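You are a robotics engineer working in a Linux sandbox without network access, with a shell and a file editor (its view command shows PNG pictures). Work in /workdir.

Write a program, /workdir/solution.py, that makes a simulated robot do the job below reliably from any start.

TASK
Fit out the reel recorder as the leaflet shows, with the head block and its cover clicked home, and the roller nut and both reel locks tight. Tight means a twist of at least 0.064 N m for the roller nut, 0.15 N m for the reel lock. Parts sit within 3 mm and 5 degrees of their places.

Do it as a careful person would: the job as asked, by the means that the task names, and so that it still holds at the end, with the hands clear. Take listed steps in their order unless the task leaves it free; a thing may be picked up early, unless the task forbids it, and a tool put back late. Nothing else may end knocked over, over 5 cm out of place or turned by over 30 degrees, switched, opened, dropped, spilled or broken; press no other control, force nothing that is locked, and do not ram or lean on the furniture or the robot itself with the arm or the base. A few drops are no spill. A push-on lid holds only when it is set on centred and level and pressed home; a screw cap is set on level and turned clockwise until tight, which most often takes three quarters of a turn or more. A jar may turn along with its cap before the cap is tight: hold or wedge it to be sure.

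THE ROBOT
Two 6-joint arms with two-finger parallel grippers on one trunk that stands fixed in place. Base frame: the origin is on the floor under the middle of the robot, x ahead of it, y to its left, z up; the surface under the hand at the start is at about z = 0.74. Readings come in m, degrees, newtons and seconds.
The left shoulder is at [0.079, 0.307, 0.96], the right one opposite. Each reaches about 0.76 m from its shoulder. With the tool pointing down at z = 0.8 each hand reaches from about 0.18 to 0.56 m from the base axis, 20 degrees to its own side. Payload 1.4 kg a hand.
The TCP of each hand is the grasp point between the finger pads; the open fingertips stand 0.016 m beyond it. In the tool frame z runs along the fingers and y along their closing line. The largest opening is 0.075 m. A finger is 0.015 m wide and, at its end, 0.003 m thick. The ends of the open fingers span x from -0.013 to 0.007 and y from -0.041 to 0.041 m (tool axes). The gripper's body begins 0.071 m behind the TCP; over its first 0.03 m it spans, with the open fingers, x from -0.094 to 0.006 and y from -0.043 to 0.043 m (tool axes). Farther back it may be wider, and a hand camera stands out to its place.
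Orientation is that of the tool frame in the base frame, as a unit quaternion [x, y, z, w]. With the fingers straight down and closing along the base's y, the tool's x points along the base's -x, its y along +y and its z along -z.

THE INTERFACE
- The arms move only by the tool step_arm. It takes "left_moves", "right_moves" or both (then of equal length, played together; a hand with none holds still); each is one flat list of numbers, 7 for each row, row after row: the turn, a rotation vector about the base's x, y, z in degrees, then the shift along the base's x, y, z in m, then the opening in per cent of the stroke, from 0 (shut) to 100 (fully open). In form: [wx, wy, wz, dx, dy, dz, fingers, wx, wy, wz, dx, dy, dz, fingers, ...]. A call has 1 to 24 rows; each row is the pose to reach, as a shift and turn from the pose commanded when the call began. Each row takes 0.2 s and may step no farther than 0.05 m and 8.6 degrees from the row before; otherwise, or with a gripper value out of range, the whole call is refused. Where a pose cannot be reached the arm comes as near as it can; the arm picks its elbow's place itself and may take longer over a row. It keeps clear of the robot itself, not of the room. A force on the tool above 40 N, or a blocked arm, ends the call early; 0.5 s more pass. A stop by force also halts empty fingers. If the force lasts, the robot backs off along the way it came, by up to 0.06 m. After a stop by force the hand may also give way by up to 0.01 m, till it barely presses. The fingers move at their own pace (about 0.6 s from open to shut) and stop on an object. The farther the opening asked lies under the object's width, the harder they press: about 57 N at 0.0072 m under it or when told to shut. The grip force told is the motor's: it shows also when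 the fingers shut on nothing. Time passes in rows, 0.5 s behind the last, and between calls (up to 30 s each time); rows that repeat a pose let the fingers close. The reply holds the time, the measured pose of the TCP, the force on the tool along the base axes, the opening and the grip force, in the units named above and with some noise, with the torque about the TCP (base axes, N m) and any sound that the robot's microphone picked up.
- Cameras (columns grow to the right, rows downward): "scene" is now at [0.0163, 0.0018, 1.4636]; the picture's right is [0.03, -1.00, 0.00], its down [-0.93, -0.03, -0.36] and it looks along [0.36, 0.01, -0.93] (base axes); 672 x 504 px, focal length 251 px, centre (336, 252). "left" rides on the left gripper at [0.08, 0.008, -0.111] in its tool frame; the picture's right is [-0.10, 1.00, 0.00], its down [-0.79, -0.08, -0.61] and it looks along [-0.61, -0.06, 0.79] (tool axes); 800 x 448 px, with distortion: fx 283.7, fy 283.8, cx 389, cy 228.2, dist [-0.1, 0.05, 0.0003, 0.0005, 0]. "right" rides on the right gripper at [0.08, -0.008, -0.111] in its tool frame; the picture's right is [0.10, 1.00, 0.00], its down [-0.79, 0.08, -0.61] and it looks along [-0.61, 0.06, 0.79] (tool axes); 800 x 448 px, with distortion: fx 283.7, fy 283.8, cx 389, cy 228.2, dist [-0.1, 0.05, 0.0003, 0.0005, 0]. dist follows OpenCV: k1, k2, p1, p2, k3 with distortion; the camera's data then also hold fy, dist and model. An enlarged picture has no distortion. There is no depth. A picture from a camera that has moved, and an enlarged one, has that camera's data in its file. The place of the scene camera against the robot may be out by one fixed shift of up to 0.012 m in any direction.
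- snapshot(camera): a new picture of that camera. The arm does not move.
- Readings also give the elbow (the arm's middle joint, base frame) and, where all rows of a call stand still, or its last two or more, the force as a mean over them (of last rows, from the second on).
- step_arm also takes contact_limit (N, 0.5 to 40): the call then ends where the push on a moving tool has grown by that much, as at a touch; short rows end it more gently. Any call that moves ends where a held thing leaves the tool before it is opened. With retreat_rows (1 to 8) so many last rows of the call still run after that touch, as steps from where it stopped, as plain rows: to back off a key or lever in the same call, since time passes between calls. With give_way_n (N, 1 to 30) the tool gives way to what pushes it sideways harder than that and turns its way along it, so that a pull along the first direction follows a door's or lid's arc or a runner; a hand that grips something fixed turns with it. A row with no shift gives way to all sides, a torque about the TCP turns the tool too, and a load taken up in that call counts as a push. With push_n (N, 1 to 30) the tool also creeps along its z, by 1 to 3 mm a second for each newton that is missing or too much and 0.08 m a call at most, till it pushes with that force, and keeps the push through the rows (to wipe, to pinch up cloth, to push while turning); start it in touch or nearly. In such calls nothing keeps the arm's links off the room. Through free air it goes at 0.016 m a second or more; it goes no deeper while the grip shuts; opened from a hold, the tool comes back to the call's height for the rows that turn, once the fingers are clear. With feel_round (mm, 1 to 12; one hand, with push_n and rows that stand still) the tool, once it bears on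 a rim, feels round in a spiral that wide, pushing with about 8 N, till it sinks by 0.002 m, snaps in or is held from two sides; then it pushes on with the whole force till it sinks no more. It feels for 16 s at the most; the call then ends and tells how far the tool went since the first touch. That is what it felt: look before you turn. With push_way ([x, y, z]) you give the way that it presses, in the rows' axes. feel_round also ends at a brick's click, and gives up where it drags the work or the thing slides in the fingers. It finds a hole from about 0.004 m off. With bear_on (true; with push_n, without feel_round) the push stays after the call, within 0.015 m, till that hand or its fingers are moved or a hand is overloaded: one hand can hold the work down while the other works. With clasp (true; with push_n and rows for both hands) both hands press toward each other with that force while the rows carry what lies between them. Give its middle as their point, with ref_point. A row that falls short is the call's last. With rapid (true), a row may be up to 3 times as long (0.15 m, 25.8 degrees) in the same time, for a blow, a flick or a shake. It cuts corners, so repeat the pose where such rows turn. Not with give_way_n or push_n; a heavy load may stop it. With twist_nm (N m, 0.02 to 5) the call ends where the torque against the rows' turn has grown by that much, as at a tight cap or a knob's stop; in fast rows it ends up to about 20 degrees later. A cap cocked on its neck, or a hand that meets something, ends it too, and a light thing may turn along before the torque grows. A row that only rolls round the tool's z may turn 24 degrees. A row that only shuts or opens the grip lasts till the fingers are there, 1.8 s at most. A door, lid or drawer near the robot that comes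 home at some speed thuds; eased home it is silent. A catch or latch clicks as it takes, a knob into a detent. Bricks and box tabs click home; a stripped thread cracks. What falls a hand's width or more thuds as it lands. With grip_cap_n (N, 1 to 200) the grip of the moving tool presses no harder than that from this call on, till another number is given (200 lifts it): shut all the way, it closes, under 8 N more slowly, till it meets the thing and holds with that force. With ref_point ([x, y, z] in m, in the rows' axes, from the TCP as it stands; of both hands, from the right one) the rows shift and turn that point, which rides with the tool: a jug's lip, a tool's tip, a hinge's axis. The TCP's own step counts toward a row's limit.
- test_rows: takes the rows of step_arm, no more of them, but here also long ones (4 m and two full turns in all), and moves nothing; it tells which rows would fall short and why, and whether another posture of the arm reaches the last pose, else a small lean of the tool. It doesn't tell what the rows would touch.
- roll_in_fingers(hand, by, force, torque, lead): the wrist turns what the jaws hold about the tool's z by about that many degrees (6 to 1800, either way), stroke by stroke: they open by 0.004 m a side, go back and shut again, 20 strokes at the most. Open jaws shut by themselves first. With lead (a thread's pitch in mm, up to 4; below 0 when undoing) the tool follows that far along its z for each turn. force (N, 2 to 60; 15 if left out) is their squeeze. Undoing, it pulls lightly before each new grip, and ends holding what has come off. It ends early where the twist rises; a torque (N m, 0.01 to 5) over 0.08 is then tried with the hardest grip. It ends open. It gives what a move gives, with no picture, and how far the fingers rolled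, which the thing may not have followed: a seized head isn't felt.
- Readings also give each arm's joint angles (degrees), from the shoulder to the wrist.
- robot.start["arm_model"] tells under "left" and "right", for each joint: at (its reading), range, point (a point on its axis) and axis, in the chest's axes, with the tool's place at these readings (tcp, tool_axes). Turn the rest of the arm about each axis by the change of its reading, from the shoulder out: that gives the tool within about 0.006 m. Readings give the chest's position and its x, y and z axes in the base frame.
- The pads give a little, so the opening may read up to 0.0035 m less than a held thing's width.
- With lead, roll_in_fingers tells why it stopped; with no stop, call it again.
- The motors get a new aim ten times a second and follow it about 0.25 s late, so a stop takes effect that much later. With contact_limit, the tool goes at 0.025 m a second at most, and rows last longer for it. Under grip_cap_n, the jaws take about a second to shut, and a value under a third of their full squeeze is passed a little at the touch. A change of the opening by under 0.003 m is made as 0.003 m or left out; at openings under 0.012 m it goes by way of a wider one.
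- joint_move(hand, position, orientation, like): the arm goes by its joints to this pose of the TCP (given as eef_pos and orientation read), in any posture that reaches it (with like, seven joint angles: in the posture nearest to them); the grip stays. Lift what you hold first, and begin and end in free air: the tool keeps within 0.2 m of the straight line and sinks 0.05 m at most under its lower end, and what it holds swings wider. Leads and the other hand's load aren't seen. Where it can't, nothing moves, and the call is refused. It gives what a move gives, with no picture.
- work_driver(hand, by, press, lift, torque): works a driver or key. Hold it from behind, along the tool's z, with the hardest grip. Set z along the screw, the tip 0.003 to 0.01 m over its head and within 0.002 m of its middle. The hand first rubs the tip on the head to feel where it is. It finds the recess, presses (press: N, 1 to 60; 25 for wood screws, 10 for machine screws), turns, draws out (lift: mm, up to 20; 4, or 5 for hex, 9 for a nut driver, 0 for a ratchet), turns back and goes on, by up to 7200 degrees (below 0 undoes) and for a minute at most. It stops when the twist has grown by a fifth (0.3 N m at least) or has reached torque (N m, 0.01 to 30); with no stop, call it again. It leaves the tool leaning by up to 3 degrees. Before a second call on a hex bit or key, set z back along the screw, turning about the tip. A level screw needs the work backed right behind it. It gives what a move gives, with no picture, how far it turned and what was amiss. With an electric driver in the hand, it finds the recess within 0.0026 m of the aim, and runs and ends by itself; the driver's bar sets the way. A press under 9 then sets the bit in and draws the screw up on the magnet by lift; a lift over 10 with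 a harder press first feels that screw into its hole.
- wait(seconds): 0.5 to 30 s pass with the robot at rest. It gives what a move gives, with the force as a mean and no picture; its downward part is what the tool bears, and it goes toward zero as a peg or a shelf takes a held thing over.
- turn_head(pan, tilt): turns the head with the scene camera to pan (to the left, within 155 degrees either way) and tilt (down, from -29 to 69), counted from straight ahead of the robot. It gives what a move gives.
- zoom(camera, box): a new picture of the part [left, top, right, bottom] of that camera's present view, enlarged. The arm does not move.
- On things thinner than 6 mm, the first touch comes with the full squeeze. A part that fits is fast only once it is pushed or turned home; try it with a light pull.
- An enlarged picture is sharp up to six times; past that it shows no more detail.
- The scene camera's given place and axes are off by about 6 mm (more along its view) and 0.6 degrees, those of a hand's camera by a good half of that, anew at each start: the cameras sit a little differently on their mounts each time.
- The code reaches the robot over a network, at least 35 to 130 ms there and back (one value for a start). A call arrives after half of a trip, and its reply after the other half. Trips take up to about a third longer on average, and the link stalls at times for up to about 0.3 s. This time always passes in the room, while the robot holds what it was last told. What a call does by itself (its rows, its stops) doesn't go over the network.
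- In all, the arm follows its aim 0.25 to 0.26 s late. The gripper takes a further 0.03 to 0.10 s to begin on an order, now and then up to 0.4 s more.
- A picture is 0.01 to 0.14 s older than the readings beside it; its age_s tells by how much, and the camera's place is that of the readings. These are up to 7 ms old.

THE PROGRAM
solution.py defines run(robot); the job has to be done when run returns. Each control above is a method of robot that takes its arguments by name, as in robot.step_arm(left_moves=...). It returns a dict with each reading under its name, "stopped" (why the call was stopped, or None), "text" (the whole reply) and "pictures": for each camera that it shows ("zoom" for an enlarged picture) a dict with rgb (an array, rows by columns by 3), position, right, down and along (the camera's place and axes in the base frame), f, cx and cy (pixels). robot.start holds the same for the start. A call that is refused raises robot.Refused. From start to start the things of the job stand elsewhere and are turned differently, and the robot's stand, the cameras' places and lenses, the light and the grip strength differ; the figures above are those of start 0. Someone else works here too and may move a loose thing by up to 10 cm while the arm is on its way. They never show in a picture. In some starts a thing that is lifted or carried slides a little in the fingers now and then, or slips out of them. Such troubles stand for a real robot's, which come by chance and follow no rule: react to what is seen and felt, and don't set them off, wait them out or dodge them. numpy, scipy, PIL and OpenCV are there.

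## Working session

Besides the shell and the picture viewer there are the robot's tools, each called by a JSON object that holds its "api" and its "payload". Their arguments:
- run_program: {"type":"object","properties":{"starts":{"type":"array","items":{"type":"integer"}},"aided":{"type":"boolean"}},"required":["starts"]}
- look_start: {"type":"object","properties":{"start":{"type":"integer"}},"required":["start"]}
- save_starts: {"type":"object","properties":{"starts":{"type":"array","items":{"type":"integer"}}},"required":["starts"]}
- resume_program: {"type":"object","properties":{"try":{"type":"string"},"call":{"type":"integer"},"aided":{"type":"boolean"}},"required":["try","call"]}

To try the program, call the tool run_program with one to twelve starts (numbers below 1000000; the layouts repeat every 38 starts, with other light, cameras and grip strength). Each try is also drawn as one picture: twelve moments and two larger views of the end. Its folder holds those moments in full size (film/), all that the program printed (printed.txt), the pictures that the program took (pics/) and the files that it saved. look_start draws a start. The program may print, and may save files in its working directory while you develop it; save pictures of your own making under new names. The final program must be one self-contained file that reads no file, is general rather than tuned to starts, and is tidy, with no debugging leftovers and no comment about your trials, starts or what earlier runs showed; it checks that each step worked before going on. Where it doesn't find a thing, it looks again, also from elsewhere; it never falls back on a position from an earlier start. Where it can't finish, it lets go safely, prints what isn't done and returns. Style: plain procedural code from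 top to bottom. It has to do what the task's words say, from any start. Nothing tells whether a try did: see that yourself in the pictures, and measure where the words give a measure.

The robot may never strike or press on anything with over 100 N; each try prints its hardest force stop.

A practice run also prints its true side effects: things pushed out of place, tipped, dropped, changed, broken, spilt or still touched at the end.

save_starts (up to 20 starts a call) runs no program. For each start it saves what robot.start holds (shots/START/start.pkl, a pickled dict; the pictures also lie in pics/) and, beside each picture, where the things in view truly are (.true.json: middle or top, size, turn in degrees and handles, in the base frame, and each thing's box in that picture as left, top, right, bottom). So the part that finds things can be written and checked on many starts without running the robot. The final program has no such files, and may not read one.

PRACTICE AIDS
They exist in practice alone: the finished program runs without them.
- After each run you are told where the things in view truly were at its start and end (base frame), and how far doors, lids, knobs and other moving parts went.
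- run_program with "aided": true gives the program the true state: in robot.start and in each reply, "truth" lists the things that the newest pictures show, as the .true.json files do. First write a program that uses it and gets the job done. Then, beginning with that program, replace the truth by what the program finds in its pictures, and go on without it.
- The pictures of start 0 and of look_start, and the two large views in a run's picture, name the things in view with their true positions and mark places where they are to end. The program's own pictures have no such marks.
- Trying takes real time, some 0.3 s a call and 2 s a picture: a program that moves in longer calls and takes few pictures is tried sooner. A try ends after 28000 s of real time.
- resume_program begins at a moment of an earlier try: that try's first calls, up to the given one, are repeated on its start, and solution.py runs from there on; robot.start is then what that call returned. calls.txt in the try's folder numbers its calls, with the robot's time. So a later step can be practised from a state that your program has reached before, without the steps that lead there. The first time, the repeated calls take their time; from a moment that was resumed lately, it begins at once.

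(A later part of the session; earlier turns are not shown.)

```bash
cd /workdir; cat src/e_motion* src/f_looking*
```

```text
# ---------------------------------------------------------------- moving
# Each joint trails its aim by its friction, so every aim is set that much ahead.

def lead_for(angles, sense):
    friction = np.array([0.3, 0.85 + 0.75 * abs(math.sin(angles[1])), 0.75, 0.6, 0.6, 0.55])
    return (sense * friction - [0, 0.15, 0.15, 0, 0, 0]) * DEG


def take_readings(job, reply):
    job.reply = reply
    job.clicked = job.clicked or "snap" in reply["text"] or "click" in reply["text"]
    for arm in job.arms:
        angles = arm.zero + arm.scale * np.delete(reply[f"{arm.hand}_joint angles"], 2)
        update_angles(arm, angles, read_pose(reply, arm.hand), 0.06 * DEG)
        arm.opening = reply[f"{arm.hand}_opening"]
    return reply


def rest(job, seconds=0.5):
    return take_readings(job, job.robot.wait(seconds=seconds))


def row_lengths(arm, path, stride, sweep):
    poses = forward(arm, path)
    steps = np.array([gap(before, after) for before, after in zip(poses, poses[1:])])
    return np.maximum(norm(steps[:, :3], axis=1) / stride, norm(steps[:, 3:], axis=1) / sweep)


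def send(job, arm, aims, **options):
    """Plays joint aims as rows, and tells whether they ran to their end."""
    aims = np.vstack([arm.aim, np.clip(aims, arm.limits[0] + 0.5 * DEG, arm.limits[1] - 0.5 * DEG)])
    while (lengths := row_lengths(arm, aims, 0.047, 8.2 * DEG)).max() > 1:
        long = np.flatnonzero(lengths > 1)
        aims = np.insert(aims, long + 1, (aims[long] + aims[long + 1]) / 2, 0)
    for batch in np.array_split(aims[1:], math.ceil((len(aims) - 1) / 24)):
        origin = forward(arm, arm.aim)
        steps = [gap(origin, pose) for pose in forward(arm, batch)]
        rows = [float(value) for step in steps for value in (*step[3:] / DEG, *step[:3], arm.fingers)]
        reply = take_readings(job, job.robot.step_arm(**{f"{arm.hand}_moves": rows}, **options))
        arm.aim = batch[-1]
        trace(job, arm, "send", len(batch), options)  # DEV
        if reply["stopped"] or "out of reach" in reply["text"]:
            for each in job.arms:
                each.aim, each.adrift = each.angles.copy(), True
            return False
    return True


def take_bearings(job, arm):
    """After a call has ended early the commanded pose is unknown: sets it anew, in free air."""
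    if not arm.adrift:
        return
    pose = forward(arm, arm.angles)
    try:
        reply = job.robot.joint_move(hand=arm.hand, position=pose[:3, 3].tolist(), like=list(job.reply[f"{arm.hand}_joint angles"]),
                                     orientation=Rotation.from_matrix(pose[:3, :3]).as_quat().tolist())
    except job.robot.Refused:
        return
    arm.aim, arm.adrift = arm.angles.copy(), False
    take_readings(job, reply)
    trace(job, arm, "bearings")  # DEV


def bearing(arm, angles, force):
    """How far the joints' springs must be wound for the finger tips to exert a force."""
    return jacobian(arm, angles, apply(tool_pose(arm, angles), [0, 0, 0.012]))[:3].T @ force / JOINT_STIFFNESS


def follow(job, arm, path, stride=0.035, hold=1, down=0.0, **options):
    """Leads the arm through a list of joint angles and eases it in at the end, bearing down so hard."""
    path = np.vstack([arm.angles, path])
    path = np.vstack([path[:1]] + [np.linspace(before, after, 5)[1:] for before, after in zip(path, path[1:])])
    marks = np.r_[0, np.cumsum(row_lengths(arm, path, stride, min(7 * DEG, stride * 4)) + 1e-9)]
    count = math.ceil(marks[-1])
    stops = marks[-1] / count * np.r_[0.4, np.arange(1, count), count - 0.3, count]
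    goals = np.array([np.interp(stops, marks, column) for column in path.T]).T
    anchor, sense, aims = path[0], np.zeros(6), []
    for goal in goals:
        moving = np.abs(goal - anchor) > 0.02 * DEG
        sense, anchor = np.where(moving, np.sign(goal - anchor), sense), np.where(moving, goal, anchor)
        aims.append(goal + lead_for(goal, sense) + arm.stuck * (arm.stuck * sense > 0) + bearing(arm, goal, [0, 0, -down]))
    done = send(job, arm, aims + aims[-1:] * hold, **options)
    stayed = np.abs(arm.angles - path[0]) < 0.06 * DEG
    arm.stuck = stayed * sense * np.minimum(np.maximum(arm.stuck * sense, 0) + 0.15 * DEG, 0.6 * DEG)
    return done


def straight(job, arm, goal, stride=0.02, **options):
    """Moves the tool along a straight line."""
    here = tool_pose(arm)
    step = gap(here, goal)
    count = math.ceil(norm(step[:3]) / 0.01 + norm(step[3:]) / 0.1) + 1
    poses = np.array([moved(here, step * part) for part in np.linspace(0, 1, count + 1)[1:]])
    return follow(job, arm, within_reach(arm, poses, LEAST_BEND / 2), stride, **options)


def nudge(job, arm, miss, weights, point):
    """Takes out a miss (shift of a point, turn) with the joints that can do it most exactly."""
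    slopes, miss = weights @ jacobian(arm, arm.angles, point), weights @ miss
    best = None
    for joints in itertools.product((False, True), repeat=6):
        used = slopes * joints
        change = np.linalg.solve(used.T @ used + np.eye(6) / (8 * DEG) ** 2, used.T @ miss)
        cost = ((used @ change - miss) ** 2).sum() + ((used * JOINT_SCATTER) ** 2).sum()
        if any(joints) and (best is None or cost < best[0]):
            best = cost, change
    follow(job, arm, [arm.angles + best[1]], 0.01, hold=2)


def settle(job, arm, goal, riding, allowed, slant=(0, 0), tries=8):
    """Brings a frame that rides with the tool to a goal.

    Allowed are the misses across, in height, in tilt and in heading; with a slant, a miss
    across counts from the line that rises at that slant from the goal.
    """
    weights = np.diag(1 / np.array(allowed)[[0, 0, 1, 2, 2, 3]])
    weights[:2, 2] = -np.array(slant) / allowed[0]
    for attempt in range(tries + 1):
        here = tool_pose(arm) @ riding
        miss = gap(here, goal)
        sizes = weights @ miss
        note("  settle", attempt, sizes * np.array(allowed)[[0, 0, 1, 2, 2, 3]] * [1e3, 1e3, 1e3, 57, 57, 57])  # DEV
        if max(norm(sizes[:2]), abs(sizes[2]), norm(sizes[3:5]), abs(sizes[5])) < 1 + attempt / 16:
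            return attempt
        if attempt < tries:
            nudge(job, arm, miss, weights, here[:3, 3])
    return tries + 1


def press(job, arm, angles, force):
    """Bears down with about this force where the arm has these angles; the joints' springs give the force."""
    wound = bearing(arm, angles, [0, 0, -force])
    aim = angles + wound + lead_for(angles, np.clip(wound * JOINT_STIFFNESS / 0.3, -1, 1)) * (force > 0)
    return send(job, arm, list(np.linspace(arm.aim, aim, 4)[1:]) + [aim] * 2)


def grip(job, arm, opening, **options):
    """Sets the fingers and waits for them, while the arm pushes no way."""
    arm.fingers = float(np.clip(100 * opening / STROKE, 0, 100))
    send(job, arm, [arm.angles] * (3 if opening else 6), **options)


# ---------------------------------------------------------------- looking with the hands' cameras

def look(job, arm):
    """A picture from a hand's camera, placed by the present calibration."""
    view = prepare(job.robot.snapshot(camera=arm.hand)["pictures"][arm.hand])
    update_angles(arm, arm.angles, view.pose @ inv(arm.given_mount), 0.12 * DEG)
    view.pose = tool_pose(arm) @ arm.mount
    view.hand = placed(hand_shape(arm.opening), inv(arm.mount))
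    return view


def enlarge(job, camera, view, points, most=5.0):
    """An enlarged picture of what lies round these points (base frame)."""
    spots = pixels(view, apply(inv(view.pose), points))
    scale = np.clip(1 / (np.ptp(spots, axis=0) / view.size).max(), 1, most)
    half = view.size / scale / 2
    middle = np.clip((spots.min(0) + spots.max(0)) / 2, half, view.size - half)
    box = [int(value) for value in (*middle - half, *middle + half)]
    close = prepare(job.robot.zoom(camera=camera, box=box)["pictures"]["zoom"])
    close.pose = view.pose
    return close


def box_corners(kind, spare=0.0):
    half = (kind.half + spare) / MM
    return np.vstack([rectangle(0, 0, *half, z) for z in (-spare / MM, (kind.height + spare) / MM)]) * MM


def fit_mount(arm, view):
    """Finds from the open fingers in a picture where the camera truly sits on the hand."""
    shape, prior = finger_shape(arm.opening), inv(arm.given_mount)
    for seed in ((0, 0, 0), (0, 3, 0), (0, -3, 0), (3, 0, 3), (-3, 0, -3), (3, 0, -3), (-3, 0, 3)):
        fit = refine([view], shape, prior @ shift(*np.array(seed) * MM), [0.004] * 3 + [0.003] * 3, (), (12, 8, 6, 4, 2.5, 1.5, 1), prior)
        if fit.share > arm.mount_share:
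            arm.mount, arm.mount_share = inv(fit.pose), fit.share
        if arm.mount_share > 0.9:
            break


def plain_shape(kind):
    """A reel may turn and is a mere drum when it is not the thing looked for."""
    return PLAIN_REEL if kind.round and kind.period else kind.shape


def deck_shape(job):
    """The deck with all that has been fitted to it."""
    return DECK + [piece for part in job.parts if part.seated for piece in placed(plain_shape(part.kind), part.seat)]


def sight_deck(job, view, reach=0.0, blockers=()):
    """Fits the deck in a hand's picture, in the camera's frame; None where it does not show."""
    shape, guess, blockers = deck_shape(job), inv(view.pose) @ job.recorder, view.hand + list(blockers)
    fit = refine([view], shape, guess, [0.02] * 3 + [0.06] * 3, blockers, (10, 8, 6, 4, 2.5, 1.5, 1))
    if reach and fit.share < 0.8:
        for seed in scan(view, shape, guess, reach, 0.003, np.arange(-6, 7, 3) * DEG, blockers):
            other = refine([view], shape, seed, [0.02] * 3 + [0.06] * 3, blockers, (10, 8, 6, 4, 2.5, 1.5, 1))
            fit = max(fit, other, key=lambda each: each.share)
    note("  deck", round(fit.share, 2), fit.count, tw(inv(guess) @ fit.pose), fit.doubt * [1e3, 1e3, 1e3, 57, 57, 57])  # DEV
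    return fit if fit.share > 0.55 and fit.count > 60 else None


def calibrate(job, arm, view, fit):
    """Adds a sighting of the deck, and fits both arms' joint offsets and sag and the recorder's place to all of them."""
    job.sightings.append((arm, arm.angles.copy(), fit))
    spread = np.r_[[0.01, 0.01, 2 * DEG], 2 * ([1.5 * DEG] * 6 + [0.001, 0.001, 0.006])]

    def use(values):
        x, y, yaw = job.surveyed + values[:3] * spread[:3]
        job.recorder = upright(x, y, job.table + DECK_HEIGHT, yaw)
        for each, own in zip(job.arms, (values * spread)[3:].reshape(2, 9)):
            each.offsets, each.sag = own[:6], own[6:]

    def misses(values):
        use(values)
        found = [to_twist(inv(tool_pose(each, angles)) @ job.recorder @ inv(each.mount @ seen.pose))
                 / np.hypot([0.001] * 3 + [0.3 * DEG] * 3, seen.doubt[[0, 0, 2, 3, 3, 5]]) for each, angles, seen in job.sightings]
        return np.concatenate(found + [values])

    job.calibration = least_squares(misses, job.calibration, loss="soft_l1", f_scale=2.0, max_nfev=8).x
    use(job.calibration)
    view.pose = tool_pose(arm) @ arm.mount


def likeness(colours, table, colour):
    """How well colours match one that is given against the table's."""
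    ratio = np.log((colours + 2) / (table + 2))
    tints = np.stack([ratio.mean(-1), ratio[..., 0] - ratio[..., 1], ratio[..., 2] - ratio[..., 1]], -1)
    return np.exp(-0.5 * (((tints - colour) / (np.array([0.3, 0.1, 0.1]) + 0.17 * np.abs(colour))) ** 2).sum(-1))


def top_colour(view, kind, pose):
    """The colour of a part's top, if it has this pose in the camera's frame."""
    return np.median(colours_at(view.rgb, pixels(view, apply(pose, circle(0, 0, kind.ring, kind.height / MM)[None] * MM)))[0], 0)


def fit_part(view, kind, guess, spread, blockers, reach, yaws=(0.0,)):
    """The best fit of a part near a guess, both in the camera's frame."""
    seeds = [guess] + scan(view, kind.shape, guess, reach, max(0.0007, reach / 12), yaws, blockers)
    spread = [*spread[:5], spread[5] if kind.period else 1e-4]
    fits = [refine([view], kind.shape, seed, spread, blockers, (4, 3, 2, 1.5, 1, 0.6, 0.4)) for seed in seeds]
    best = max(fits, key=lambda fit: fit.share).pose
    for step in (-0.005, 0.005):
        seed = shift(*best[:3, 3] / norm(best[:3, 3]) * step) @ best
        fits.append(refine([view], kind.shape, seed, spread, blockers, (2, 1.5, 1, 0.6, 0.4), best))
    return max(fits, key=lambda fit: fit.share)
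```

```bash
cd /workdir; cat src/g_planning*
```

```text
# ---------------------------------------------------------------- keeping clear of things

def box_points(low, high, spacing):
    """Points on the faces of a box (mm)."""
    ticks = [np.linspace(a, b, max(2, math.ceil((b - a) / spacing) + 1)) for a, b in zip(low, high)]
    points = np.stack(np.meshgrid(*ticks), -1).reshape(-1, 3)
    return points[((points == low) | (points == high)).any(1)] * MM


CAMERA_POINTS = apply(shift(0.087, 0, -0.12) @ turn("y", -37.6 * DEG), box_points((-23, -29, -13), (23, 29, 13), 30))
BODY_POINTS = np.vstack([box_points((-96, -46, -120), (8, 46, -69), 35), box_points((-84, -40, -280), (-4, 40, -160), 80), CAMERA_POINTS])
GUARDED_POINTS = np.vstack([box_points((-94, -61, -120), (1, 61, -60), 45), box_points((60, -14, -131), (92, 14, -125), 40),
                            box_points((-20, -52, -30), (7, 52, 16), 60)])
SIGHT_POINTS = np.array([(28, 0, -39), (44, 0, -61), (60, 0, -83)]) * MM


def finger_points(opening):
    levels = np.array(FINGER[::-1], float)
    points = []
    for z in (15, 7, -1, -10, -20, -32, -50, -68):
        front, back, thick = (np.interp(z, levels[:, 0], levels[:, column]) for column in (1, 2, 3))
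        for x, out in ((front, 0), (back, 0), ((front + back) / 2, 0), (front, thick), (back, thick)):
            points += [(x, side * (opening / MM / 2 + out), z) for side in (-1, 1)]
    return np.array(points) * MM


def obstacle(pose, half_x, half_y, height, rounded=False):
    return inv(pose @ shift(0, 0, height / 2)), np.array([half_x, half_y, height / 2]), rounded


def obstacles(job, but=None):
    if job.recorder is None or job.leaflet is None:
        return []
    found = [obstacle(shift(0.038, 0, job.table), 0.12, 0.44, 0.123),  # the plate that the arms stand on
             obstacle(job.recorder @ shift(0, -0.002, -DECK_HEIGHT), 0.153, 0.115, DECK_HEIGHT),
             obstacle(job.leaflet @ turn("x", -LEAFLET_LEAN) @ shift(0, 0.014, -0.01), 0.216, 0.02, 0.325),
             obstacle(job.leaflet @ shift(0, 0.1, 0), 0.214, 0.1, 0.01)]
    found += [obstacle(job.recorder @ shift(x * MM, y * MM, 0), radius * MM, radius * MM, top * MM, True) for x, y, radius, top in POSTS]
    for part in job.parts:
        pose, spare = (job.recorder @ part.seat, 0.0) if part.seated else (part.pose, 0.004)
        if part is not but and pose is not None:
            found.append(obstacle(pose, *part.kind.half + spare, part.kind.height, part.kind.round))
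    return found


def clearance(points, things):
    """The least distance from each set of points to any obstacle, up to 0.03 m."""
    least = np.full(points.shape[:-2], 0.03)
    low, high = points.min(-2), points.max(-2)
    for into, half, rounded in things:
        middle = -into[:3, 3] @ into[:3, :3]
        near = norm(np.clip(middle, low, high) - middle, axis=-1) < norm(half) + 0.03
        local = np.abs(apply(into, points[near]))
        if rounded:
            local[..., 0], local[..., 1] = np.hypot(local[..., 0], local[..., 1]), 0
        over = local - half
        distance = norm(np.maximum(over, 0), axis=-1) + np.minimum(over.max(-1), 0)
        least[near] = np.minimum(least[near], distance.min(-1, initial=0.03))
    return least


def carried(poses, points):
    return points @ np.swapaxes(poses[..., :3, :3], -1, -2) + poses[..., None, :3, 3]


def joint_room(arm, angles):
    """How far each set of angles is from the nearest limit or from a straight elbow."""
    room = np.minimum(angles - arm.limits[0], arm.limits[1] - angles).min(-1)
    return np.minimum(room, np.minimum(angles[..., 2], (angles + arm.offsets)[..., 2]) - LEAST_BEND)


def own_room(arm, angles):
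    """How far the hand is from where the robot would stop it: at the plate, or at its own upper arm."""
    frames = joint_frames(arm, angles)
    points = carried(frames[-1], GUARDED_POINTS)
    over = np.abs(points - [0, 0, 0.7]) - [0.163, 0.437, 0.178]
    local = carried(inv(frames[1]), points)
    local[..., 2] -= np.clip(local[..., 2], 0, arm.lengths[1])
    return np.minimum(norm(np.maximum(over, 0), axis=-1) + np.minimum(over.max(-1), 0), norm(local, axis=-1) - 0.049).min(-1)


def avoid(job, arm, tool):
    """Makes later plans shy away from a tool pose that did not work."""
    job.poor_views.append((tool @ arm.mount)[:3, 3])


def pose_costs(job, arm, poses, opening, things, rise):
    """How awkward it is to bring the tool down to each of these poses from so much higher."""
    angles, raised = angles_for(arm, poses), angles_for(arm, shift(0, 0, rise) @ poses)
    room = np.minimum(joint_room(arm, angles), joint_room(arm, raised))
    costs = np.where(room > 3 * DEG, 3 * np.exp(-room / (10 * DEG)) + 0.3 * angles[..., 5] ** 2 + 2 * angles[..., 4] ** 2, np.inf)
    fine = np.isfinite(costs)
    room = np.minimum(own_room(arm, angles[fine]), own_room(arm, raised[fine] * 1.5 - angles[fine] * 0.5))
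    costs[fine] += np.where(room > 0.008, 8 * np.exp(-(room - 0.008) / 0.008), np.inf)
    fine = np.isfinite(costs)
    body = np.concatenate([carried(poses[fine], BODY_POINTS), carried(poses[fine], SIGHT_POINTS) + [0, 0, 0.025]], 1)
    body_room = np.minimum(clearance(body, things), body[..., 2].min(-1, initial=9) - job.table) - 0.002
    room = np.minimum(clearance(carried(poses[fine], finger_points(opening)), things) + 0.004, body_room / 2 + 0.002)
    costs[fine] += np.where(room > 0.004, 8 * np.exp(-(room - 0.004) / 0.003), 30 + (0.004 - room) * 3000)
    for eye in job.poor_views:
        costs += 5 * np.exp(-(norm((poses @ arm.mount)[..., :3, 3] - eye, axis=-1) / 0.05) ** 2)
    return costs


# ---------------------------------------------------------------- choosing how to hold a part

def hold_pose(kind, heading_angle, pitch, skew, opening):
    """The tool in a part's frame: the closing line level but for a skew, the finger tips just above the part's foot."""
    tool = turn("z", heading_angle - math.pi / 2) @ turn("x", skew) @ turn("y", math.pi - pitch)
    tips = apply(tool, [(x * MM, y, z * MM) for z, front, back, _ in FINGER[:2] for x in (front, back) for y in (-opening / 2, opening / 2)])
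    pinch = apply(tool, [-1.5 * MM, 0, 9 * MM])
    return shift(-pinch[0], -pinch[1], kind.low - tips[:, 2].min()) @ tool


def holds_of(kind, skews=(0,)):
    holds = []
    turns = (0, math.pi) if kind.period > math.pi else (0,)
    sways = (0, -15 * DEG, 15 * DEG) if kind.half[0] > 0.05 else (0,)
    for (angle, width), extra, sway, pitch, skew in itertools.product(kind.grips, turns, sways, np.arange(-24, 49, 6) * DEG, skews):
        opening = min(STROKE, width + 0.018)
        holds.append(SimpleNamespace(tool=hold_pose(kind, angle + extra + sway, pitch, skew, opening), width=width, opening=opening,
                                     pitch=pitch, skew=skew,  # DEV
                                     slack=(1.5 if kind.period else 8) * DEG,
                                     cost=5 * abs(pitch) + 4 * pitch ** 2 + abs(sway) + 10 * width + 35 * abs(skew)))
    return holds


def look_alikes(pose, period):
    return pose @ axis_turns(2, np.arange(0, 2 * math.pi - 0.01, period or 15 * DEG))


def hold_costs(job, part, holds, poses, rise):
    """Costs by arm, hold and part pose."""
    things = obstacles(job, part)
    return np.array([[pose_costs(job, arm, poses @ hold.tool, hold.opening, things, rise) for hold in holds] for arm in job.arms])


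def seat_options(job, part):
    """The poses in which a part may go onto its seat, and a cost for those that differ from the leaflet's."""
    poses = look_alikes(job.recorder @ part.seat, 0 if part.kind.round else part.kind.period)
    period = part.kind.period or 1e-9
    return poses, np.array([4.0 * (abs(wrap(heading(inv(poses[0]) @ pose), period)) > 0.01) for pose in poses])


def part_room(job, part, places, turned=False):
    """How far the part, as it lies or else turned any way, would be from other things at each of these places on the table."""
    half = part.kind.half / MM
    points = np.vstack([circle(0, 0, share * (half[0] if part.kind.round else norm(half)), 8, 16) for share in (0.1, 0.55, 1)]) * MM
    if not turned and not part.kind.round:
        points = box_points((*-half, 8), (*half, 9), 15) @ part.pose[:3, :3].T
    return clearance(places[..., None, :] + points, obstacles(job, part))


def free_spots(job, part, spacing, turned):
    """Clear places on the table, amid the things that stood on it at the start."""
    ticks = np.arange(-0.6, 0.61, spacing)
    spots = np.stack(np.meshgrid(ticks, ticks, [0.0]), -1).reshape(-1, 3) + [*job.recorder[:2, 3], job.table]
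    spots = spots[(spots[:, :2] @ job.ground[:, :2].T + job.ground[:, 2]).max(1) < 0.02]
    return spots[part_room(job, part, spots, turned) > 0.014]


def drag_tools(arm, part, stop, styles):
    """The tool's poses, by step and style, for drawing a part to a stop with the shut fingers hooked behind it.

    The fingers turn a flat side to the part and lean outward as far as the reach demands.  A style is
    a further lean outward, a lean to the side, a further roll, and how far behind the part the tips go.
    """
    run = np.r_[stop[:2, 3] - part.pose[:2, 3], 0]
    way, kind = run / norm(run), part.kind
    rear = kind.half[0] if kind.round else 0.002 + (kind.half / (np.abs(way @ part.pose[:3, :2]) + 1e-9)).min()
    shares = np.linspace(0, 1, int(norm(run) / 0.02) + 2)[:, None, None]
    places = part.pose[:3, 3] + shares * (run + 0.012 * way) - (rear + styles[:, 3:]) * way
    out = (places - arm.base)[..., :2]
    leans = np.arcsin(np.clip((norm(out, axis=-1) - 0.52) / 0.26, 0, 0.88)) + styles[:, 0]
    poses = axis_turns(2, np.arctan2(out[..., 1], out[..., 0])) @ axis_turns(1, math.pi - leans) @ axis_turns(0, styles[:, 1])
    local = way @ poses[0, :, :3, :3]
    poses = poses @ axis_turns(2, np.arctan2(-local[:, 0], local[:, 1]) + styles[:, 2]) @ shift(0.002, 0, -0.016)
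    slopes = np.tan(np.clip(np.arcsin(-poses[..., :3, 2] @ way) + 10 * DEG, 0.01, 1.4))
    places[..., 2] += np.maximum(0.003, kind.height - (styles[:, 3] - 0.002) / slopes)
    poses[..., :3, 3] += places
    return poses


def plan_drag(job, part, holds, seating, best):
    """The best way to drag a part to where it can be taken, if there is one that beats the best plan so far."""
    things, start = obstacles(job, part), part.pose[:3, 3]
    spots = free_spots(job, part, 0.025, False)
    spots = spots[np.abs(norm(spots - start, axis=1) - 0.16) < 0.12]
    spots = spots[part_room(job, part, np.linspace(start, spots, 16)[3:]).min(0, initial=1) > 0.008]
    stops = np.array([upright(*spot, heading(part.pose)) for spot in spots]).reshape(-1, 4, 4)
    later = np.array([(hold_costs(job, part, holds, look_alikes(stop, part.kind.period), 0.03).min(2) + seating).min() for stop in stops])
    far = np.min([norm((spots - arm.base)[:, :2], axis=1) for arm in job.arms], 0)
    costs = DRAG_COST + 20 * norm(spots - start, axis=1) + np.minimum(later, 2 * DRAG_COST + 100 * np.abs(far - 0.38))
    styles = np.array(list(itertools.product((0, 4, 8, 14), (-14, -7, 0, 7, 14), (-12, 0, 12, 168, 180, 192), (11, 7)))) * [DEG, DEG, DEG, MM]
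    own = 2 * norm(styles[:, :2], axis=1) + 6 * np.abs(np.sin(styles[:, 2])) + 2 * (styles[:, 3] < 0.01)
    for arm, index in itertools.product(job.arms, np.argsort(costs)[:25]):
        if costs[index] < best.cost:
            totals = costs[index] + own + pose_costs(job, arm, drag_tools(arm, part, stops[index], styles), 0.0, things, 0.02).max(0) / 2
            if totals.min() < best.cost:
                best = SimpleNamespace(arm=arm, hold=None, style=styles[totals.argmin()], stop=stops[index], cost=totals.min())
    return best


def plan_move(job, part, skews=(0,)):
    """Chooses arm and hold; and a stop on the table where no hold reaches both part and seat well."""
    holds = holds_of(part.kind, skews)
    own = np.array([hold.cost for hold in holds])
    lying = look_alikes(part.pose, part.kind.period)
    seats, unlike = seat_options(job, part)
    taking = hold_costs(job, part, holds, lying, 0.03)
    seating = (hold_costs(job, part, holds, seats, 0.035) + unlike).min(2) + own
    total = taking.min(2) + seating
    side, number = np.unravel_index(total.argmin(), total.shape)
    cost, stop = total[side, number], None
    hard = cost > RELAY_COST + seating.min() and len(skews) == 1
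    spots = free_spots(job, part, 0.04, True) if hard and np.isfinite(taking.min()) else []
    for spot in sorted(spots, key=lambda spot: norm(spot[:2] - [0.33, 0]))[:50]:
        turned = look_alikes(shift(*spot), 30 * DEG)
        there = hold_costs(job, part, holds, turned, 0.03)
        alike = round(part.kind.period / (30 * DEG)) or 1
        there = there.reshape(*there.shape[:2], -1, alike).min(2)
        bringing = there + (taking.min(2) + own / 2)[..., None]
        relays = bringing + (there + seating[..., None]).min((0, 1)) + RELAY_COST + norm(spot[:2] - part.pose[:2, 3])
        if relays.min() < cost:
            side, number, index = np.unravel_index(relays.argmin(), relays.shape)
            cost, stop = relays.min(), turned[index]
    plan = SimpleNamespace(arm=job.arms[side], hold=holds[number], pose=lying[taking[side, number].argmin()], stop=stop, cost=cost)
    if hard and not part.kind.period:
        plan = min(plan, plan_move(job, part, np.array([-10, -5, 5, 10]) * DEG), key=lambda each: each.cost)
    return plan_drag(job, part, holds, seating, plan) if hard and plan.cost > DRAG_COST + seating.min() else plan


def plan_strokes(job, part):
    """Chooses arm, hold and the first and last heading for the longest strokes round a threaded post."""
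    holds, headings = holds_of(part.kind), np.arange(0, 360, 5) * DEG
    poses = job.recorder @ part.seat @ axis_turns(2, headings)
    best = None
    for arm, by_hold in zip(job.arms, hold_costs(job, part, holds, poses, 0.015)):
        for hold, costs in zip(holds, by_hold):
            rolls = angles_for(arm, poses @ hold.tool)[:, 5]
            for first in np.flatnonzero(np.isfinite(costs)):
                run = (first - np.arange(41)) % len(poses)
                smooth = np.r_[True, np.abs(np.diff(rolls[run])) < 20 * DEG].cumprod()
                spans = np.arange(41) * 5 * DEG
                total = np.maximum.accumulate(costs[run]) + hold.cost + 25 / (spans + 0.01) + 1e3 * (1 - smooth)
                if best is None or total.min() < best.cost:
                    best = SimpleNamespace(arm=arm, hold=hold, first=headings[first], span=spans[total.argmin()], cost=total.min())
    return best


# ---------------------------------------------------------------- travelling

def way_up(arm, pose, height, inward):
    """Angles that lead from a pose up to a height, and then toward the arm's own foot, but not too near it."""
    out = np.r_[pose[:2, 3] - arm.base[:2], 0]
    across = out * (max(norm(out) - inward, 0.26) / norm(out) - 1)
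    top = np.array([0, 0, max(0.0, height - pose[2, 3])])
    shares = ((0.25, 0), (0.5, 0.3), (0.75, 0.7), (1, 1), (1, 1)) if across @ out > 0 else ((0.25, 0), (0.5, 0), (0.75, 0), (1, 0), (1, 1))
    return within_reach(arm, np.array([shift(*top * up + across * on * (height > 0)) @ pose for up, on in shares]), 2 * LEAST_BEND)


def find_way(job, arm, goal):
    """Angles that lead up, across and down to a pose: the first way that is clear, or else the clearest."""
    things, here, end = obstacles(job, arm.held), tool_pose(arm), within_reach(arm, goal, LEAST_BEND)
    points = np.vstack([BODY_POINTS, finger_points(arm.opening)])
    if arm.held:
        points = np.vstack([points, apply(arm.holding, box_points((*-arm.held.kind.half / MM, 0), (*arm.held.kind.half / MM, 5), 25))])
    best = None
    for height, inward in ((0, 0), (0.17, 0), (0.2, 0), (0.19, 0.06), (0.23, 0.12), (0.28, 0.18)):
        up, down = (way_up(arm, pose, height and job.table + height, inward) for pose in (here, goal))
        path = np.vstack([up, np.linspace(up[-1], down[-1], 24), down[::-1], end])
        cloud = carried(tool_pose(arm, path), points)
        room = np.minimum(clearance(cloud, things), cloud[..., 2].min(1) - job.table)
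        margin = room[5:-5].min() - min(0.025, room[0], room[-1]) if height == 0 else room[3:-4].min() - 0.02
        margin = min(margin, own_room(arm, path[5:-5]).min() - 0.012)
        if best is None or margin > best[0]:
            best = margin, path
        if margin > -0.002:
            break
    note("travel", arm.hand, height, inward, round(best[0], 3), end / DEG)  # DEV
    return best[1]


def travel(job, arm, goal):
    """Takes the hand to a pose; where it is stopped, it draws off and tries once more."""
    for attempt in range(2):
        take_bearings(job, arm)
        if attempt:
            follow(job, arm, way_up(arm, tool_pose(arm), tool_pose(arm)[2, 3] + 0.04, 0.0))
            take_bearings(job, arm)
        if follow(job, arm, find_way(job, arm, goal), hold=2):
            return True
    return False


def park(job, arm):
    side = 1 if arm.hand == "left" else -1
    goal = shift(*arm.base[:2], job.table + 0.25) @ turn("z", side * 75 * DEG) @ shift(0.22, 0, 0) @ turn("y", math.pi)
    if norm(gap(tool_pose(arm), goal)[:3]) > 0.04:
        travel(job, arm, goal)


def make_room(job, arm):
    for other in job.arms:
        if other is not arm:
            park(job, other)
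```

```bash
cd /workdir; cat src/i_handling*
```

```text
# ---------------------------------------------------------------- taking a part up and setting it down

def held_blockers(arm):
    return placed(plain_shape(arm.held.kind), inv(arm.mount) @ arm.holding, True) if arm.held else []


def see_lying(job, arm, part, reach):
    """Measures a part on the table from the hand above it."""
    rest(job)
    kind, view = part.kind, look(job, arm)
    close = enlarge(job, arm.hand, view, apply(part.pose, box_corners(kind, reach + 0.004)))
    blockers, guess = view.hand + placed(furniture(job), inv(view.pose)), inv(view.pose) @ part.pose
    yaws = np.arange(-9, 10, 3) * DEG if kind.period else (0.0,)
    flips = (0, math.pi) if kind.period > math.pi else (0,)
    fits = [fit_part(close, kind, guess @ turn("z", flip), [0.01, 0.01, 0.004, 0.015, 0.015, 0.06], blockers, reach, yaws) for flip in flips]
    fit = max(fits, key=lambda each: each.share)
    match = likeness(top_colour(close, kind, fit.pose), top_view(job, [view], 0.006).table, kind.colour)
    pose = view.pose @ fit.pose
    note("  lying", part.name, [round(each.share, 2) for each in fits], fit.count, "match", round(match, 2), tw(inv(part.pose) @ pose), "z", round(pose[2, 3], 4))  # DEV
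    if fit.share < (0.5 if match > 0.02 else 0.8) or abs(pose[2, 3] - job.table) > 0.012:
        return False
    part.pose = upright(*pose[:3, 3], heading(pose))
    return True


def see_held(job, arm, view):
    """Measures how the part lies in the fingers; looks farther round if it has slid."""
    kind = arm.held.kind
    close = enlarge(job, arm.hand, view, apply(held_pose(arm), box_corners(kind, 0.008)))
    guess, spread = inv(arm.mount) @ arm.holding, [0.003] * 3 + [0.05] * 3
    fit = fit_part(close, kind, guess, spread, view.hand, 0.003)
    if fit.share < 0.7:
        for tip in (-20, -10, 0, 10, 20):
            other = fit_part(close, kind, inv(arm.mount) @ turn("y", tip * DEG) @ arm.holding, spread, view.hand, 0.01)
            fit = max(fit, other, key=lambda each: each.share - 0.05 * (each is other))
    note("  held", round(fit.share, 2), fit.count, tw(inv(guess) @ fit.pose))  # DEV
    if fit.share > 0.45:
        arm.holding = arm.mount @ fit.pose
    return fit.share > 0.45


def has_part(arm):
    """Whether the fingers are still as far apart as the part is wide."""
    return abs(arm.opening - arm.hold.width) < 0.005


def take_hold(job, arm, pose, hold, force):
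    """Closes the fingers on a part that stands at this pose."""
    arm.hold = hold
    straight(job, arm, pose @ hold.tool, 0.008)
    settle(job, arm, pose, inv(hold.tool), (0.0015, 0.0018, 1.5 * DEG, hold.slack), tries=3)
    arm.holding = inv(hold.tool)
    arm.holding[[0, 2], 3] = (inv(tool_pose(arm)) @ pose)[[0, 2], 3]
    grip(job, arm, 0, grip_cap_n=force)
    trace(job, arm, "gripped")  # DEV
    return has_part(arm)


def let_go(job, arm, rise=0.035):
    arm.held = None
    grip(job, arm, max(arm.hold.opening, arm.opening + 0.008))
    take_bearings(job, arm)
    straight(job, arm, shift(0, 0, rise) @ tool_pose(arm), 0.012)
    rest(job)


def look_closer(job, arm, part, tool, reach):
    """Measures a part that is to be reached with this tool pose; if it does not show, its place becomes unknown."""
    if see_lying(job, arm, part, reach):
        return True
    avoid(job, arm, tool)
    part.pose = None
    return False


def pick_up(job, part, plan):
    """Takes a part from the table.  Where it is not found, or is lost, its place becomes unknown."""
    arm, hold, part.pose = plan.arm, plan.hold, plan.pose
    tool = part.pose @ hold.tool
    make_room(job, arm)
    arm.fingers = 100 * hold.opening / STROKE
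    if not travel(job, arm, shift(0, 0, 0.05) @ tool):
        avoid(job, arm, tool)
        return False
    for reach in (0.025, 0.005):
        if not look_closer(job, arm, part, tool, reach) or abs(wrap(heading(part.pose) - heading(plan.pose))) > 30 * DEG:
            return False
        if reach > 0.01:
            above = shift(0, 0, part.kind.height - part.kind.low + 0.005) @ part.pose
            straight(job, arm, above @ hold.tool)
            settle(job, arm, above, inv(hold.tool), (0.002, 0.003, 1.5 * DEG, hold.slack))
    lying, part.pose = part.pose, None
    if take_hold(job, arm, lying, hold, 30):
        arm.held = part
        straight(job, arm, shift(0, 0, 0.025) @ tool_pose(arm))
        rest(job)
        if has_part(arm) and see_held(job, arm, look(job, arm)):
            return True
        straight(job, arm, shift(0, 0, -0.025) @ tool_pose(arm))
    avoid(job, arm, tool)
    let_go(job, arm)
    return False


def drag(job, part, plan):
    """Draws a part over the table with the shut fingers hooked behind it."""
    arm, tips = plan.arm, shift(0, 0, 0.016)

    def tools():
        return drag_tools(arm, part, plan.stop, plan.style[None])[:, 0]

    def over(height):
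        first = tools()[0]
        return shift(0, 0, (part.pose - first @ tips)[2, 3] + part.kind.height + height) @ first

    make_room(job, arm)
    arm.fingers = 0.0
    send(job, arm, [arm.aim] * 4, grip_cap_n=10)
    travel(job, arm, over(0.04))
    for reach, height in ((0.02, 0.015), (0.006, 0.006)):
        if not look_closer(job, arm, part, tools()[0], reach):
            return
        straight(job, arm, over(height), 0.008)
    settle(job, arm, over(0.006) @ tips, tips, (0.0015, 0.004, 4 * DEG, 5 * DEG), tries=4)
    straight(job, arm, tools()[0], 0.003, down=0.5)
    follow(job, arm, within_reach(arm, tools(), LEAST_BEND / 2), 0.005, down=1.0)
    back = (part.pose - plan.stop)[:2, 3]
    straight(job, arm, shift(*back / norm(back) * 0.004, 0.05) @ tool_pose(arm), 0.01)
    part.pose = plan.stop
    if not see_lying(job, arm, part, 0.03):
        part.pose = None


def set_down(job, arm, spot):
    """Stands the held part on the table."""
    part = arm.held
    travel(job, arm, shift(0, 0, 0.02) @ spot @ inv(arm.holding))
    rest(job)
    if has_part(arm):
        see_held(job, arm, look(job, arm))
        straight(job, arm, shift(0, 0, -0.004) @ spot @ inv(arm.holding), 0.005, down=1.5)
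        part.pose = upright(*held_pose(arm)[:2, 3], job.table, heading(held_pose(arm)))
    let_go(job, arm)


# ---------------------------------------------------------------- putting a part on its pin

def press_home(job, arm, part, seat, least=14):
    """Slides the held part down its pin and presses it on, harder and harder, till it is down or clicks."""
    goal = shift(0, 0, THREAD_TURNS * part.lead) @ seat
    goal = goal @ turn("z", heading(inv(goal) @ held_pose(arm)) * part.kind.round) @ inv(arm.holding)
    straight(job, arm, goal, 0.004, down=2)
    angles = within_reach(arm, goal, LEAST_BEND / 2)
    if part.clicks:
        arm.fingers = 0.0
        send(job, arm, [arm.aim] * 3, grip_cap_n=200)
    for force in (6,) if part.lead else (8, 14, 20, 26, 32, 38, 44):
        done = press(job, arm, angles, force)
        note("  press", force, tw(inv(goal @ arm.holding) @ held_pose(arm)), job.clicked)  # DEV
        if not done or (job.clicked if part.clicks else force >= least and (tool_pose(arm) - goal)[2, 3] < 0.002):
            break
    press(job, arm, angles, 0)
    part.clicked = part.clicked or job.clicked
    rest(job)


def see_seat(job, arm, view, seat, reach=0.0):
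    """Places the seat by the deck in this picture, which also goes into the calibration if it was searched for."""
    fit = sight_deck(job, view, reach, held_blockers(arm))
    if fit and reach:
        calibrate(job, arm, view, fit)
    if fit:
        seat.pose = view.pose @ fit.pose @ seat.on_deck
    return fit is not None


def bring_over_seat(job, arm, part):
    """Carries the part to above its pin; gives its seat, turned as suits the arm, or None if the part is lost."""
    for attempt in range(2):
        poses, unlike = seat_options(job, part)
        tools = poses @ inv(arm.holding)
        steering = 1.2 * np.cos(angles_for(arm, tools)[:, 5]) ** 2 * (not part.kind.period)
        pose = poses[np.argmin(pose_costs(job, arm, tools, arm.hold.opening, obstacles(job, part), 0.035) + unlike + steering)]
        seat = SimpleNamespace(pose=pose, on_deck=inv(job.recorder) @ pose, rise=part.pin - part.seat[2, 3])
        make_room(job, arm)
        travel(job, arm, shift(0, 0, max(part.pin, BLOCK_TOP) - part.seat[2, 3] + 0.025) @ pose @ inv(arm.holding))
        rest(job)
        view = look(job, arm)
        if not has_part(arm) or not see_held(job, arm, view):
            return None
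        if see_seat(job, arm, view, seat, 0.015):
            return seat
        if attempt == 0:
            follow_recorder(job)
    return seat


def dip(job, arm, seat, aside, allowed):
    """Lines the part up by sight and lowers it onto the pin with the shoulder alone, which keeps the other joints' play out of it."""
    slope = jacobian(arm, arm.angles, held_pose(arm)[:3, 3])[:3, 1]
    slant, top = slope[:2] / slope[2], shift(aside, 0, seat.rise)
    for attempt in range(8):
        limits = (allowed * (1 + attempt / 8), 0.0017, 1.2 * DEG, arm.hold.slack / 2)
        if not settle(job, arm, shift(*slant * HOVER, HOVER) @ seat.pose @ top, arm.holding, limits, slant, 3) and attempt:
            break
        see_seat(job, arm, look(job, arm), seat)
    note("  lined up", attempt, "roll %.0f" % (arm.angles[5] / DEG))  # DEV
    drop = (held_pose(arm) - seat.pose @ top)[2, 3] + 0.002
    follow(job, arm, [arm.angles - [0, drop / slope[2], 0, 0, 0, 0]], 0.003)
    press(job, arm, arm.angles, 4)


def see_contact(job, arm, seat):
    """Where the held part's foot is, counted from the top of the pin; None if it has slid in the fingers."""
    view, before = look(job, arm), arm.holding
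    see_seat(job, arm, view, seat)
    see_held(job, arm, view)
    old, new = (apply(inv(arm.mount) @ holding, [0, 0, arm.held.kind.height]) for holding in (before, arm.holding))
    if not has_part(arm) or norm(np.cross(old, new)) / norm(old) > 0.0007:
        return None
    arm.holding = before
    note("CONTACT", arm.held.name, tw(inv(seat.pose @ shift(0, 0, seat.rise)) @ held_pose(arm)))  # DEV
    return (inv(seat.pose) @ held_pose(arm))[:3, 3] - [0, 0, seat.rise]


def lift_off(job, arm, seat, height):
    """Raises the held part straight up to this height over the top of the pin."""
    straight(job, arm, shift(0, 0, max(0.0, (seat.pose - held_pose(arm))[2, 3] + seat.rise + height)) @ tool_pose(arm), 0.006)


def find_pin(job, arm, part, seat):
    """Gets the part started on its pin.

    One camera tells poorly how far off the held part is, so the part is first stood on the
    pin's top beside its hole: there its height, and with that its distance, is known.
    """
    dip(job, arm, seat, 0.004, 0.001)
    foot = see_contact(job, arm, seat)
    if foot is None or abs(foot[2] - 0.001) > 0.005:
        return foot is not None and foot[2] < 0 and norm(foot[:2]) < 0.005
    ray = (held_pose(arm) - tool_pose(arm) @ arm.mount)[:3, 3]
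    arm.holding = inv(tool_pose(arm)) @ shift(*-ray * foot[2] / ray[2]) @ held_pose(arm)
    for _ in range(4):
        lift_off(job, arm, seat, HOVER)
        dip(job, arm, seat, 0.0, 0.0005)
        foot = see_contact(job, arm, seat)
        if foot is not None and foot[2] > -0.002 and norm(foot[:2]) < 0.0012:
            press(job, arm, arm.angles, 20 if part.clicks else 10)
            foot = see_contact(job, arm, seat)
        if foot is None or foot[2] < -0.002:
            return foot is not None and norm(foot[:2]) < 0.003
    return False


def put_on(job, arm, part):
    """Gets the held part onto its pin and presses it down."""
    seat = bring_over_seat(job, arm, part)
    if seat is None:
        return False
    above = shift(0, 0, max(part.pin, BLOCK_TOP) - part.seat[2, 3] + 0.008) @ seat.pose
    straight(job, arm, above @ inv(arm.holding), 0.008)
    settle(job, arm, above, arm.holding, (0.0015, 0.003, 1.5 * DEG, arm.hold.slack), tries=3)
    see_seat(job, arm, look(job, arm), seat)
    job.clicked = False
    for _ in range(4):
        straight(job, arm, seat.pose @ shift(0, 0, seat.rise + 0.007) @ inv(arm.holding), 0.005)
        if find_pin(job, arm, part, seat):
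            press_home(job, arm, part, seat.pose)
            part.seat = seat.on_deck @ turn("z", heading(inv(seat.pose) @ held_pose(arm)) * part.kind.round)
            return True
        lift_off(job, arm, seat, 0.007)
        if not has_part(arm) or not see_held(job, arm, look(job, arm)):
            break
    lift_off(job, arm, seat, 0.035)
    return False


def see_fitted(job, arm, part):
    """Where a part that was let go stands against its seat, and where the seat is; None if it is not on its pin."""
    view, rise = look(job, arm), part.pin - part.seat[2, 3]
    seat = inv(view.pose) @ job.recorder @ part.seat
    part.seated = False
    others = placed(deck_shape(job), inv(view.pose) @ job.recorder, True)
    deck = sight_deck(job, view, 0.01, placed(plain_shape(part.kind), seat @ shift(0, 0, THREAD_TURNS * part.lead / 2), True))
    seat, play = (deck.pose @ part.seat, 0.0003) if deck else (seat, 0.002)
    close = enlarge(job, arm.hand, view, apply(view.pose @ seat, box_corners(part.kind, 0.012)))
    fits = []
    for play in (play, 0.003):
        spread = [play, play, 0.004, 0.02, 0.02, 0.1 if part.kind.period else 1e-4]
        fits += [refine([close], part.kind.shape, seat @ shift(0, 0, height), spread, view.hand + others, (4, 3, 2, 1.5, 1, 0.6, 0.4))
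                 for height in np.arange(0, rise + 0.001, 0.0025)]
        fit = max(fits, key=lambda each: each.share)
        if fit.share > 0.55:
            break
    note("FITTED", part.name, round(fit.share, 2), fit.count, tw(inv(seat) @ fit.pose), part.clicked)  # DEV
    part.seated = fit.share > 0.4
    return SimpleNamespace(seat=view.pose @ seat, height=(inv(seat) @ fit.pose)[2, 3]) if part.seated else None


def press_again(job, arm, part, seen):
    """Takes a part that is not home by the same hold, and presses it harder."""
    job.clicked = False
    if take_hold(job, arm, seen.seat @ shift(0, 0, seen.height), arm.hold, 30):
        press_home(job, arm, part, seen.seat, 26)
    let_go(job, arm)


# ---------------------------------------------------------------- screwing

def swing(job, arm, axis, tool, first, last, drop=0.0, **options):
    """Turns the tool round an upright axis from one heading to another."""
    shares = np.linspace(0, 1, int(abs(first - last) / (5 * DEG)) + 2)[1:]
    poses = np.array([shift(0, 0, -drop * share) @ axis @ turn("z", first + (last - first) * share) @ tool for share in shares])
    return follow(job, arm, within_reach(arm, poses, LEAST_BEND / 2), **options)


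def screw_down(job, part):
    """Turns a nut down stroke by stroke, till a fresh grip cannot turn it with well over the twist asked for."""
    plan = plan_strokes(job, part)
    if plan is None:
        return False
    arm, hold, first, last = plan.arm, plan.hold, plan.first, plan.first - plan.span
    note("STROKES", arm.hand, round(hold.pitch / DEG), round(plan.span / DEG), round(plan.cost, 1))  # DEV
    make_room(job, arm)
    arm.fingers = 100 * hold.opening / STROKE
    travel(job, arm, job.recorder @ part.seat @ shift(0, 0, 0.03) @ turn("z", first) @ hold.tool)
    rest(job)
    seen = see_fitted(job, arm, part)
    if seen is None:
        return False
    turned, stalls = 0.0, 0
    for _ in range(int((THREAD_TURNS + 2.5) * 2 * math.pi / plan.span) + 3):
        axis = upright(*seen.seat[:3, 3], heading(seen.seat)) @ shift(0, 0, max(0.0, seen.height - part.lead * turned / (2 * math.pi)))
        if not take_hold(job, arm, axis @ turn("z", first), hold, 25):
            break
        begin = first + wrap(heading(inv(axis) @ tool_pose(arm) @ inv(hold.tool)) - first)
        swing(job, arm, axis, hold.tool, begin, last, part.lead * plan.span / (2 * math.pi), down=2, twist_nm=1.5 * part.torque)
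        end = (first + last) / 2 + wrap(heading(inv(axis) @ tool_pose(arm) @ inv(hold.tool)) - (first + last) / 2)
        turned += begin - end
        stalled = "torque" in (job.reply["stopped"] or "")
        stalls = 0 if not stalled else stalls + 1 if begin - end < 20 * DEG else 1
        note("  stroke", stalled, "turned %.0f total %.0f" % ((begin - end) / DEG, turned / DEG), job.reply[arm.hand + "_ft_torque"], job.reply["stopped"])  # DEV
        grip(job, arm, hold.opening - 0.004)
        take_bearings(job, arm)
        if stalls == 2:
            break
        swing(job, arm, axis, hold.tool, end, first)
    let_go(job, arm)
    seen = see_fitted(job, arm, part)
    return stalls == 2 and seen is not None and seen.height < 0.004
```

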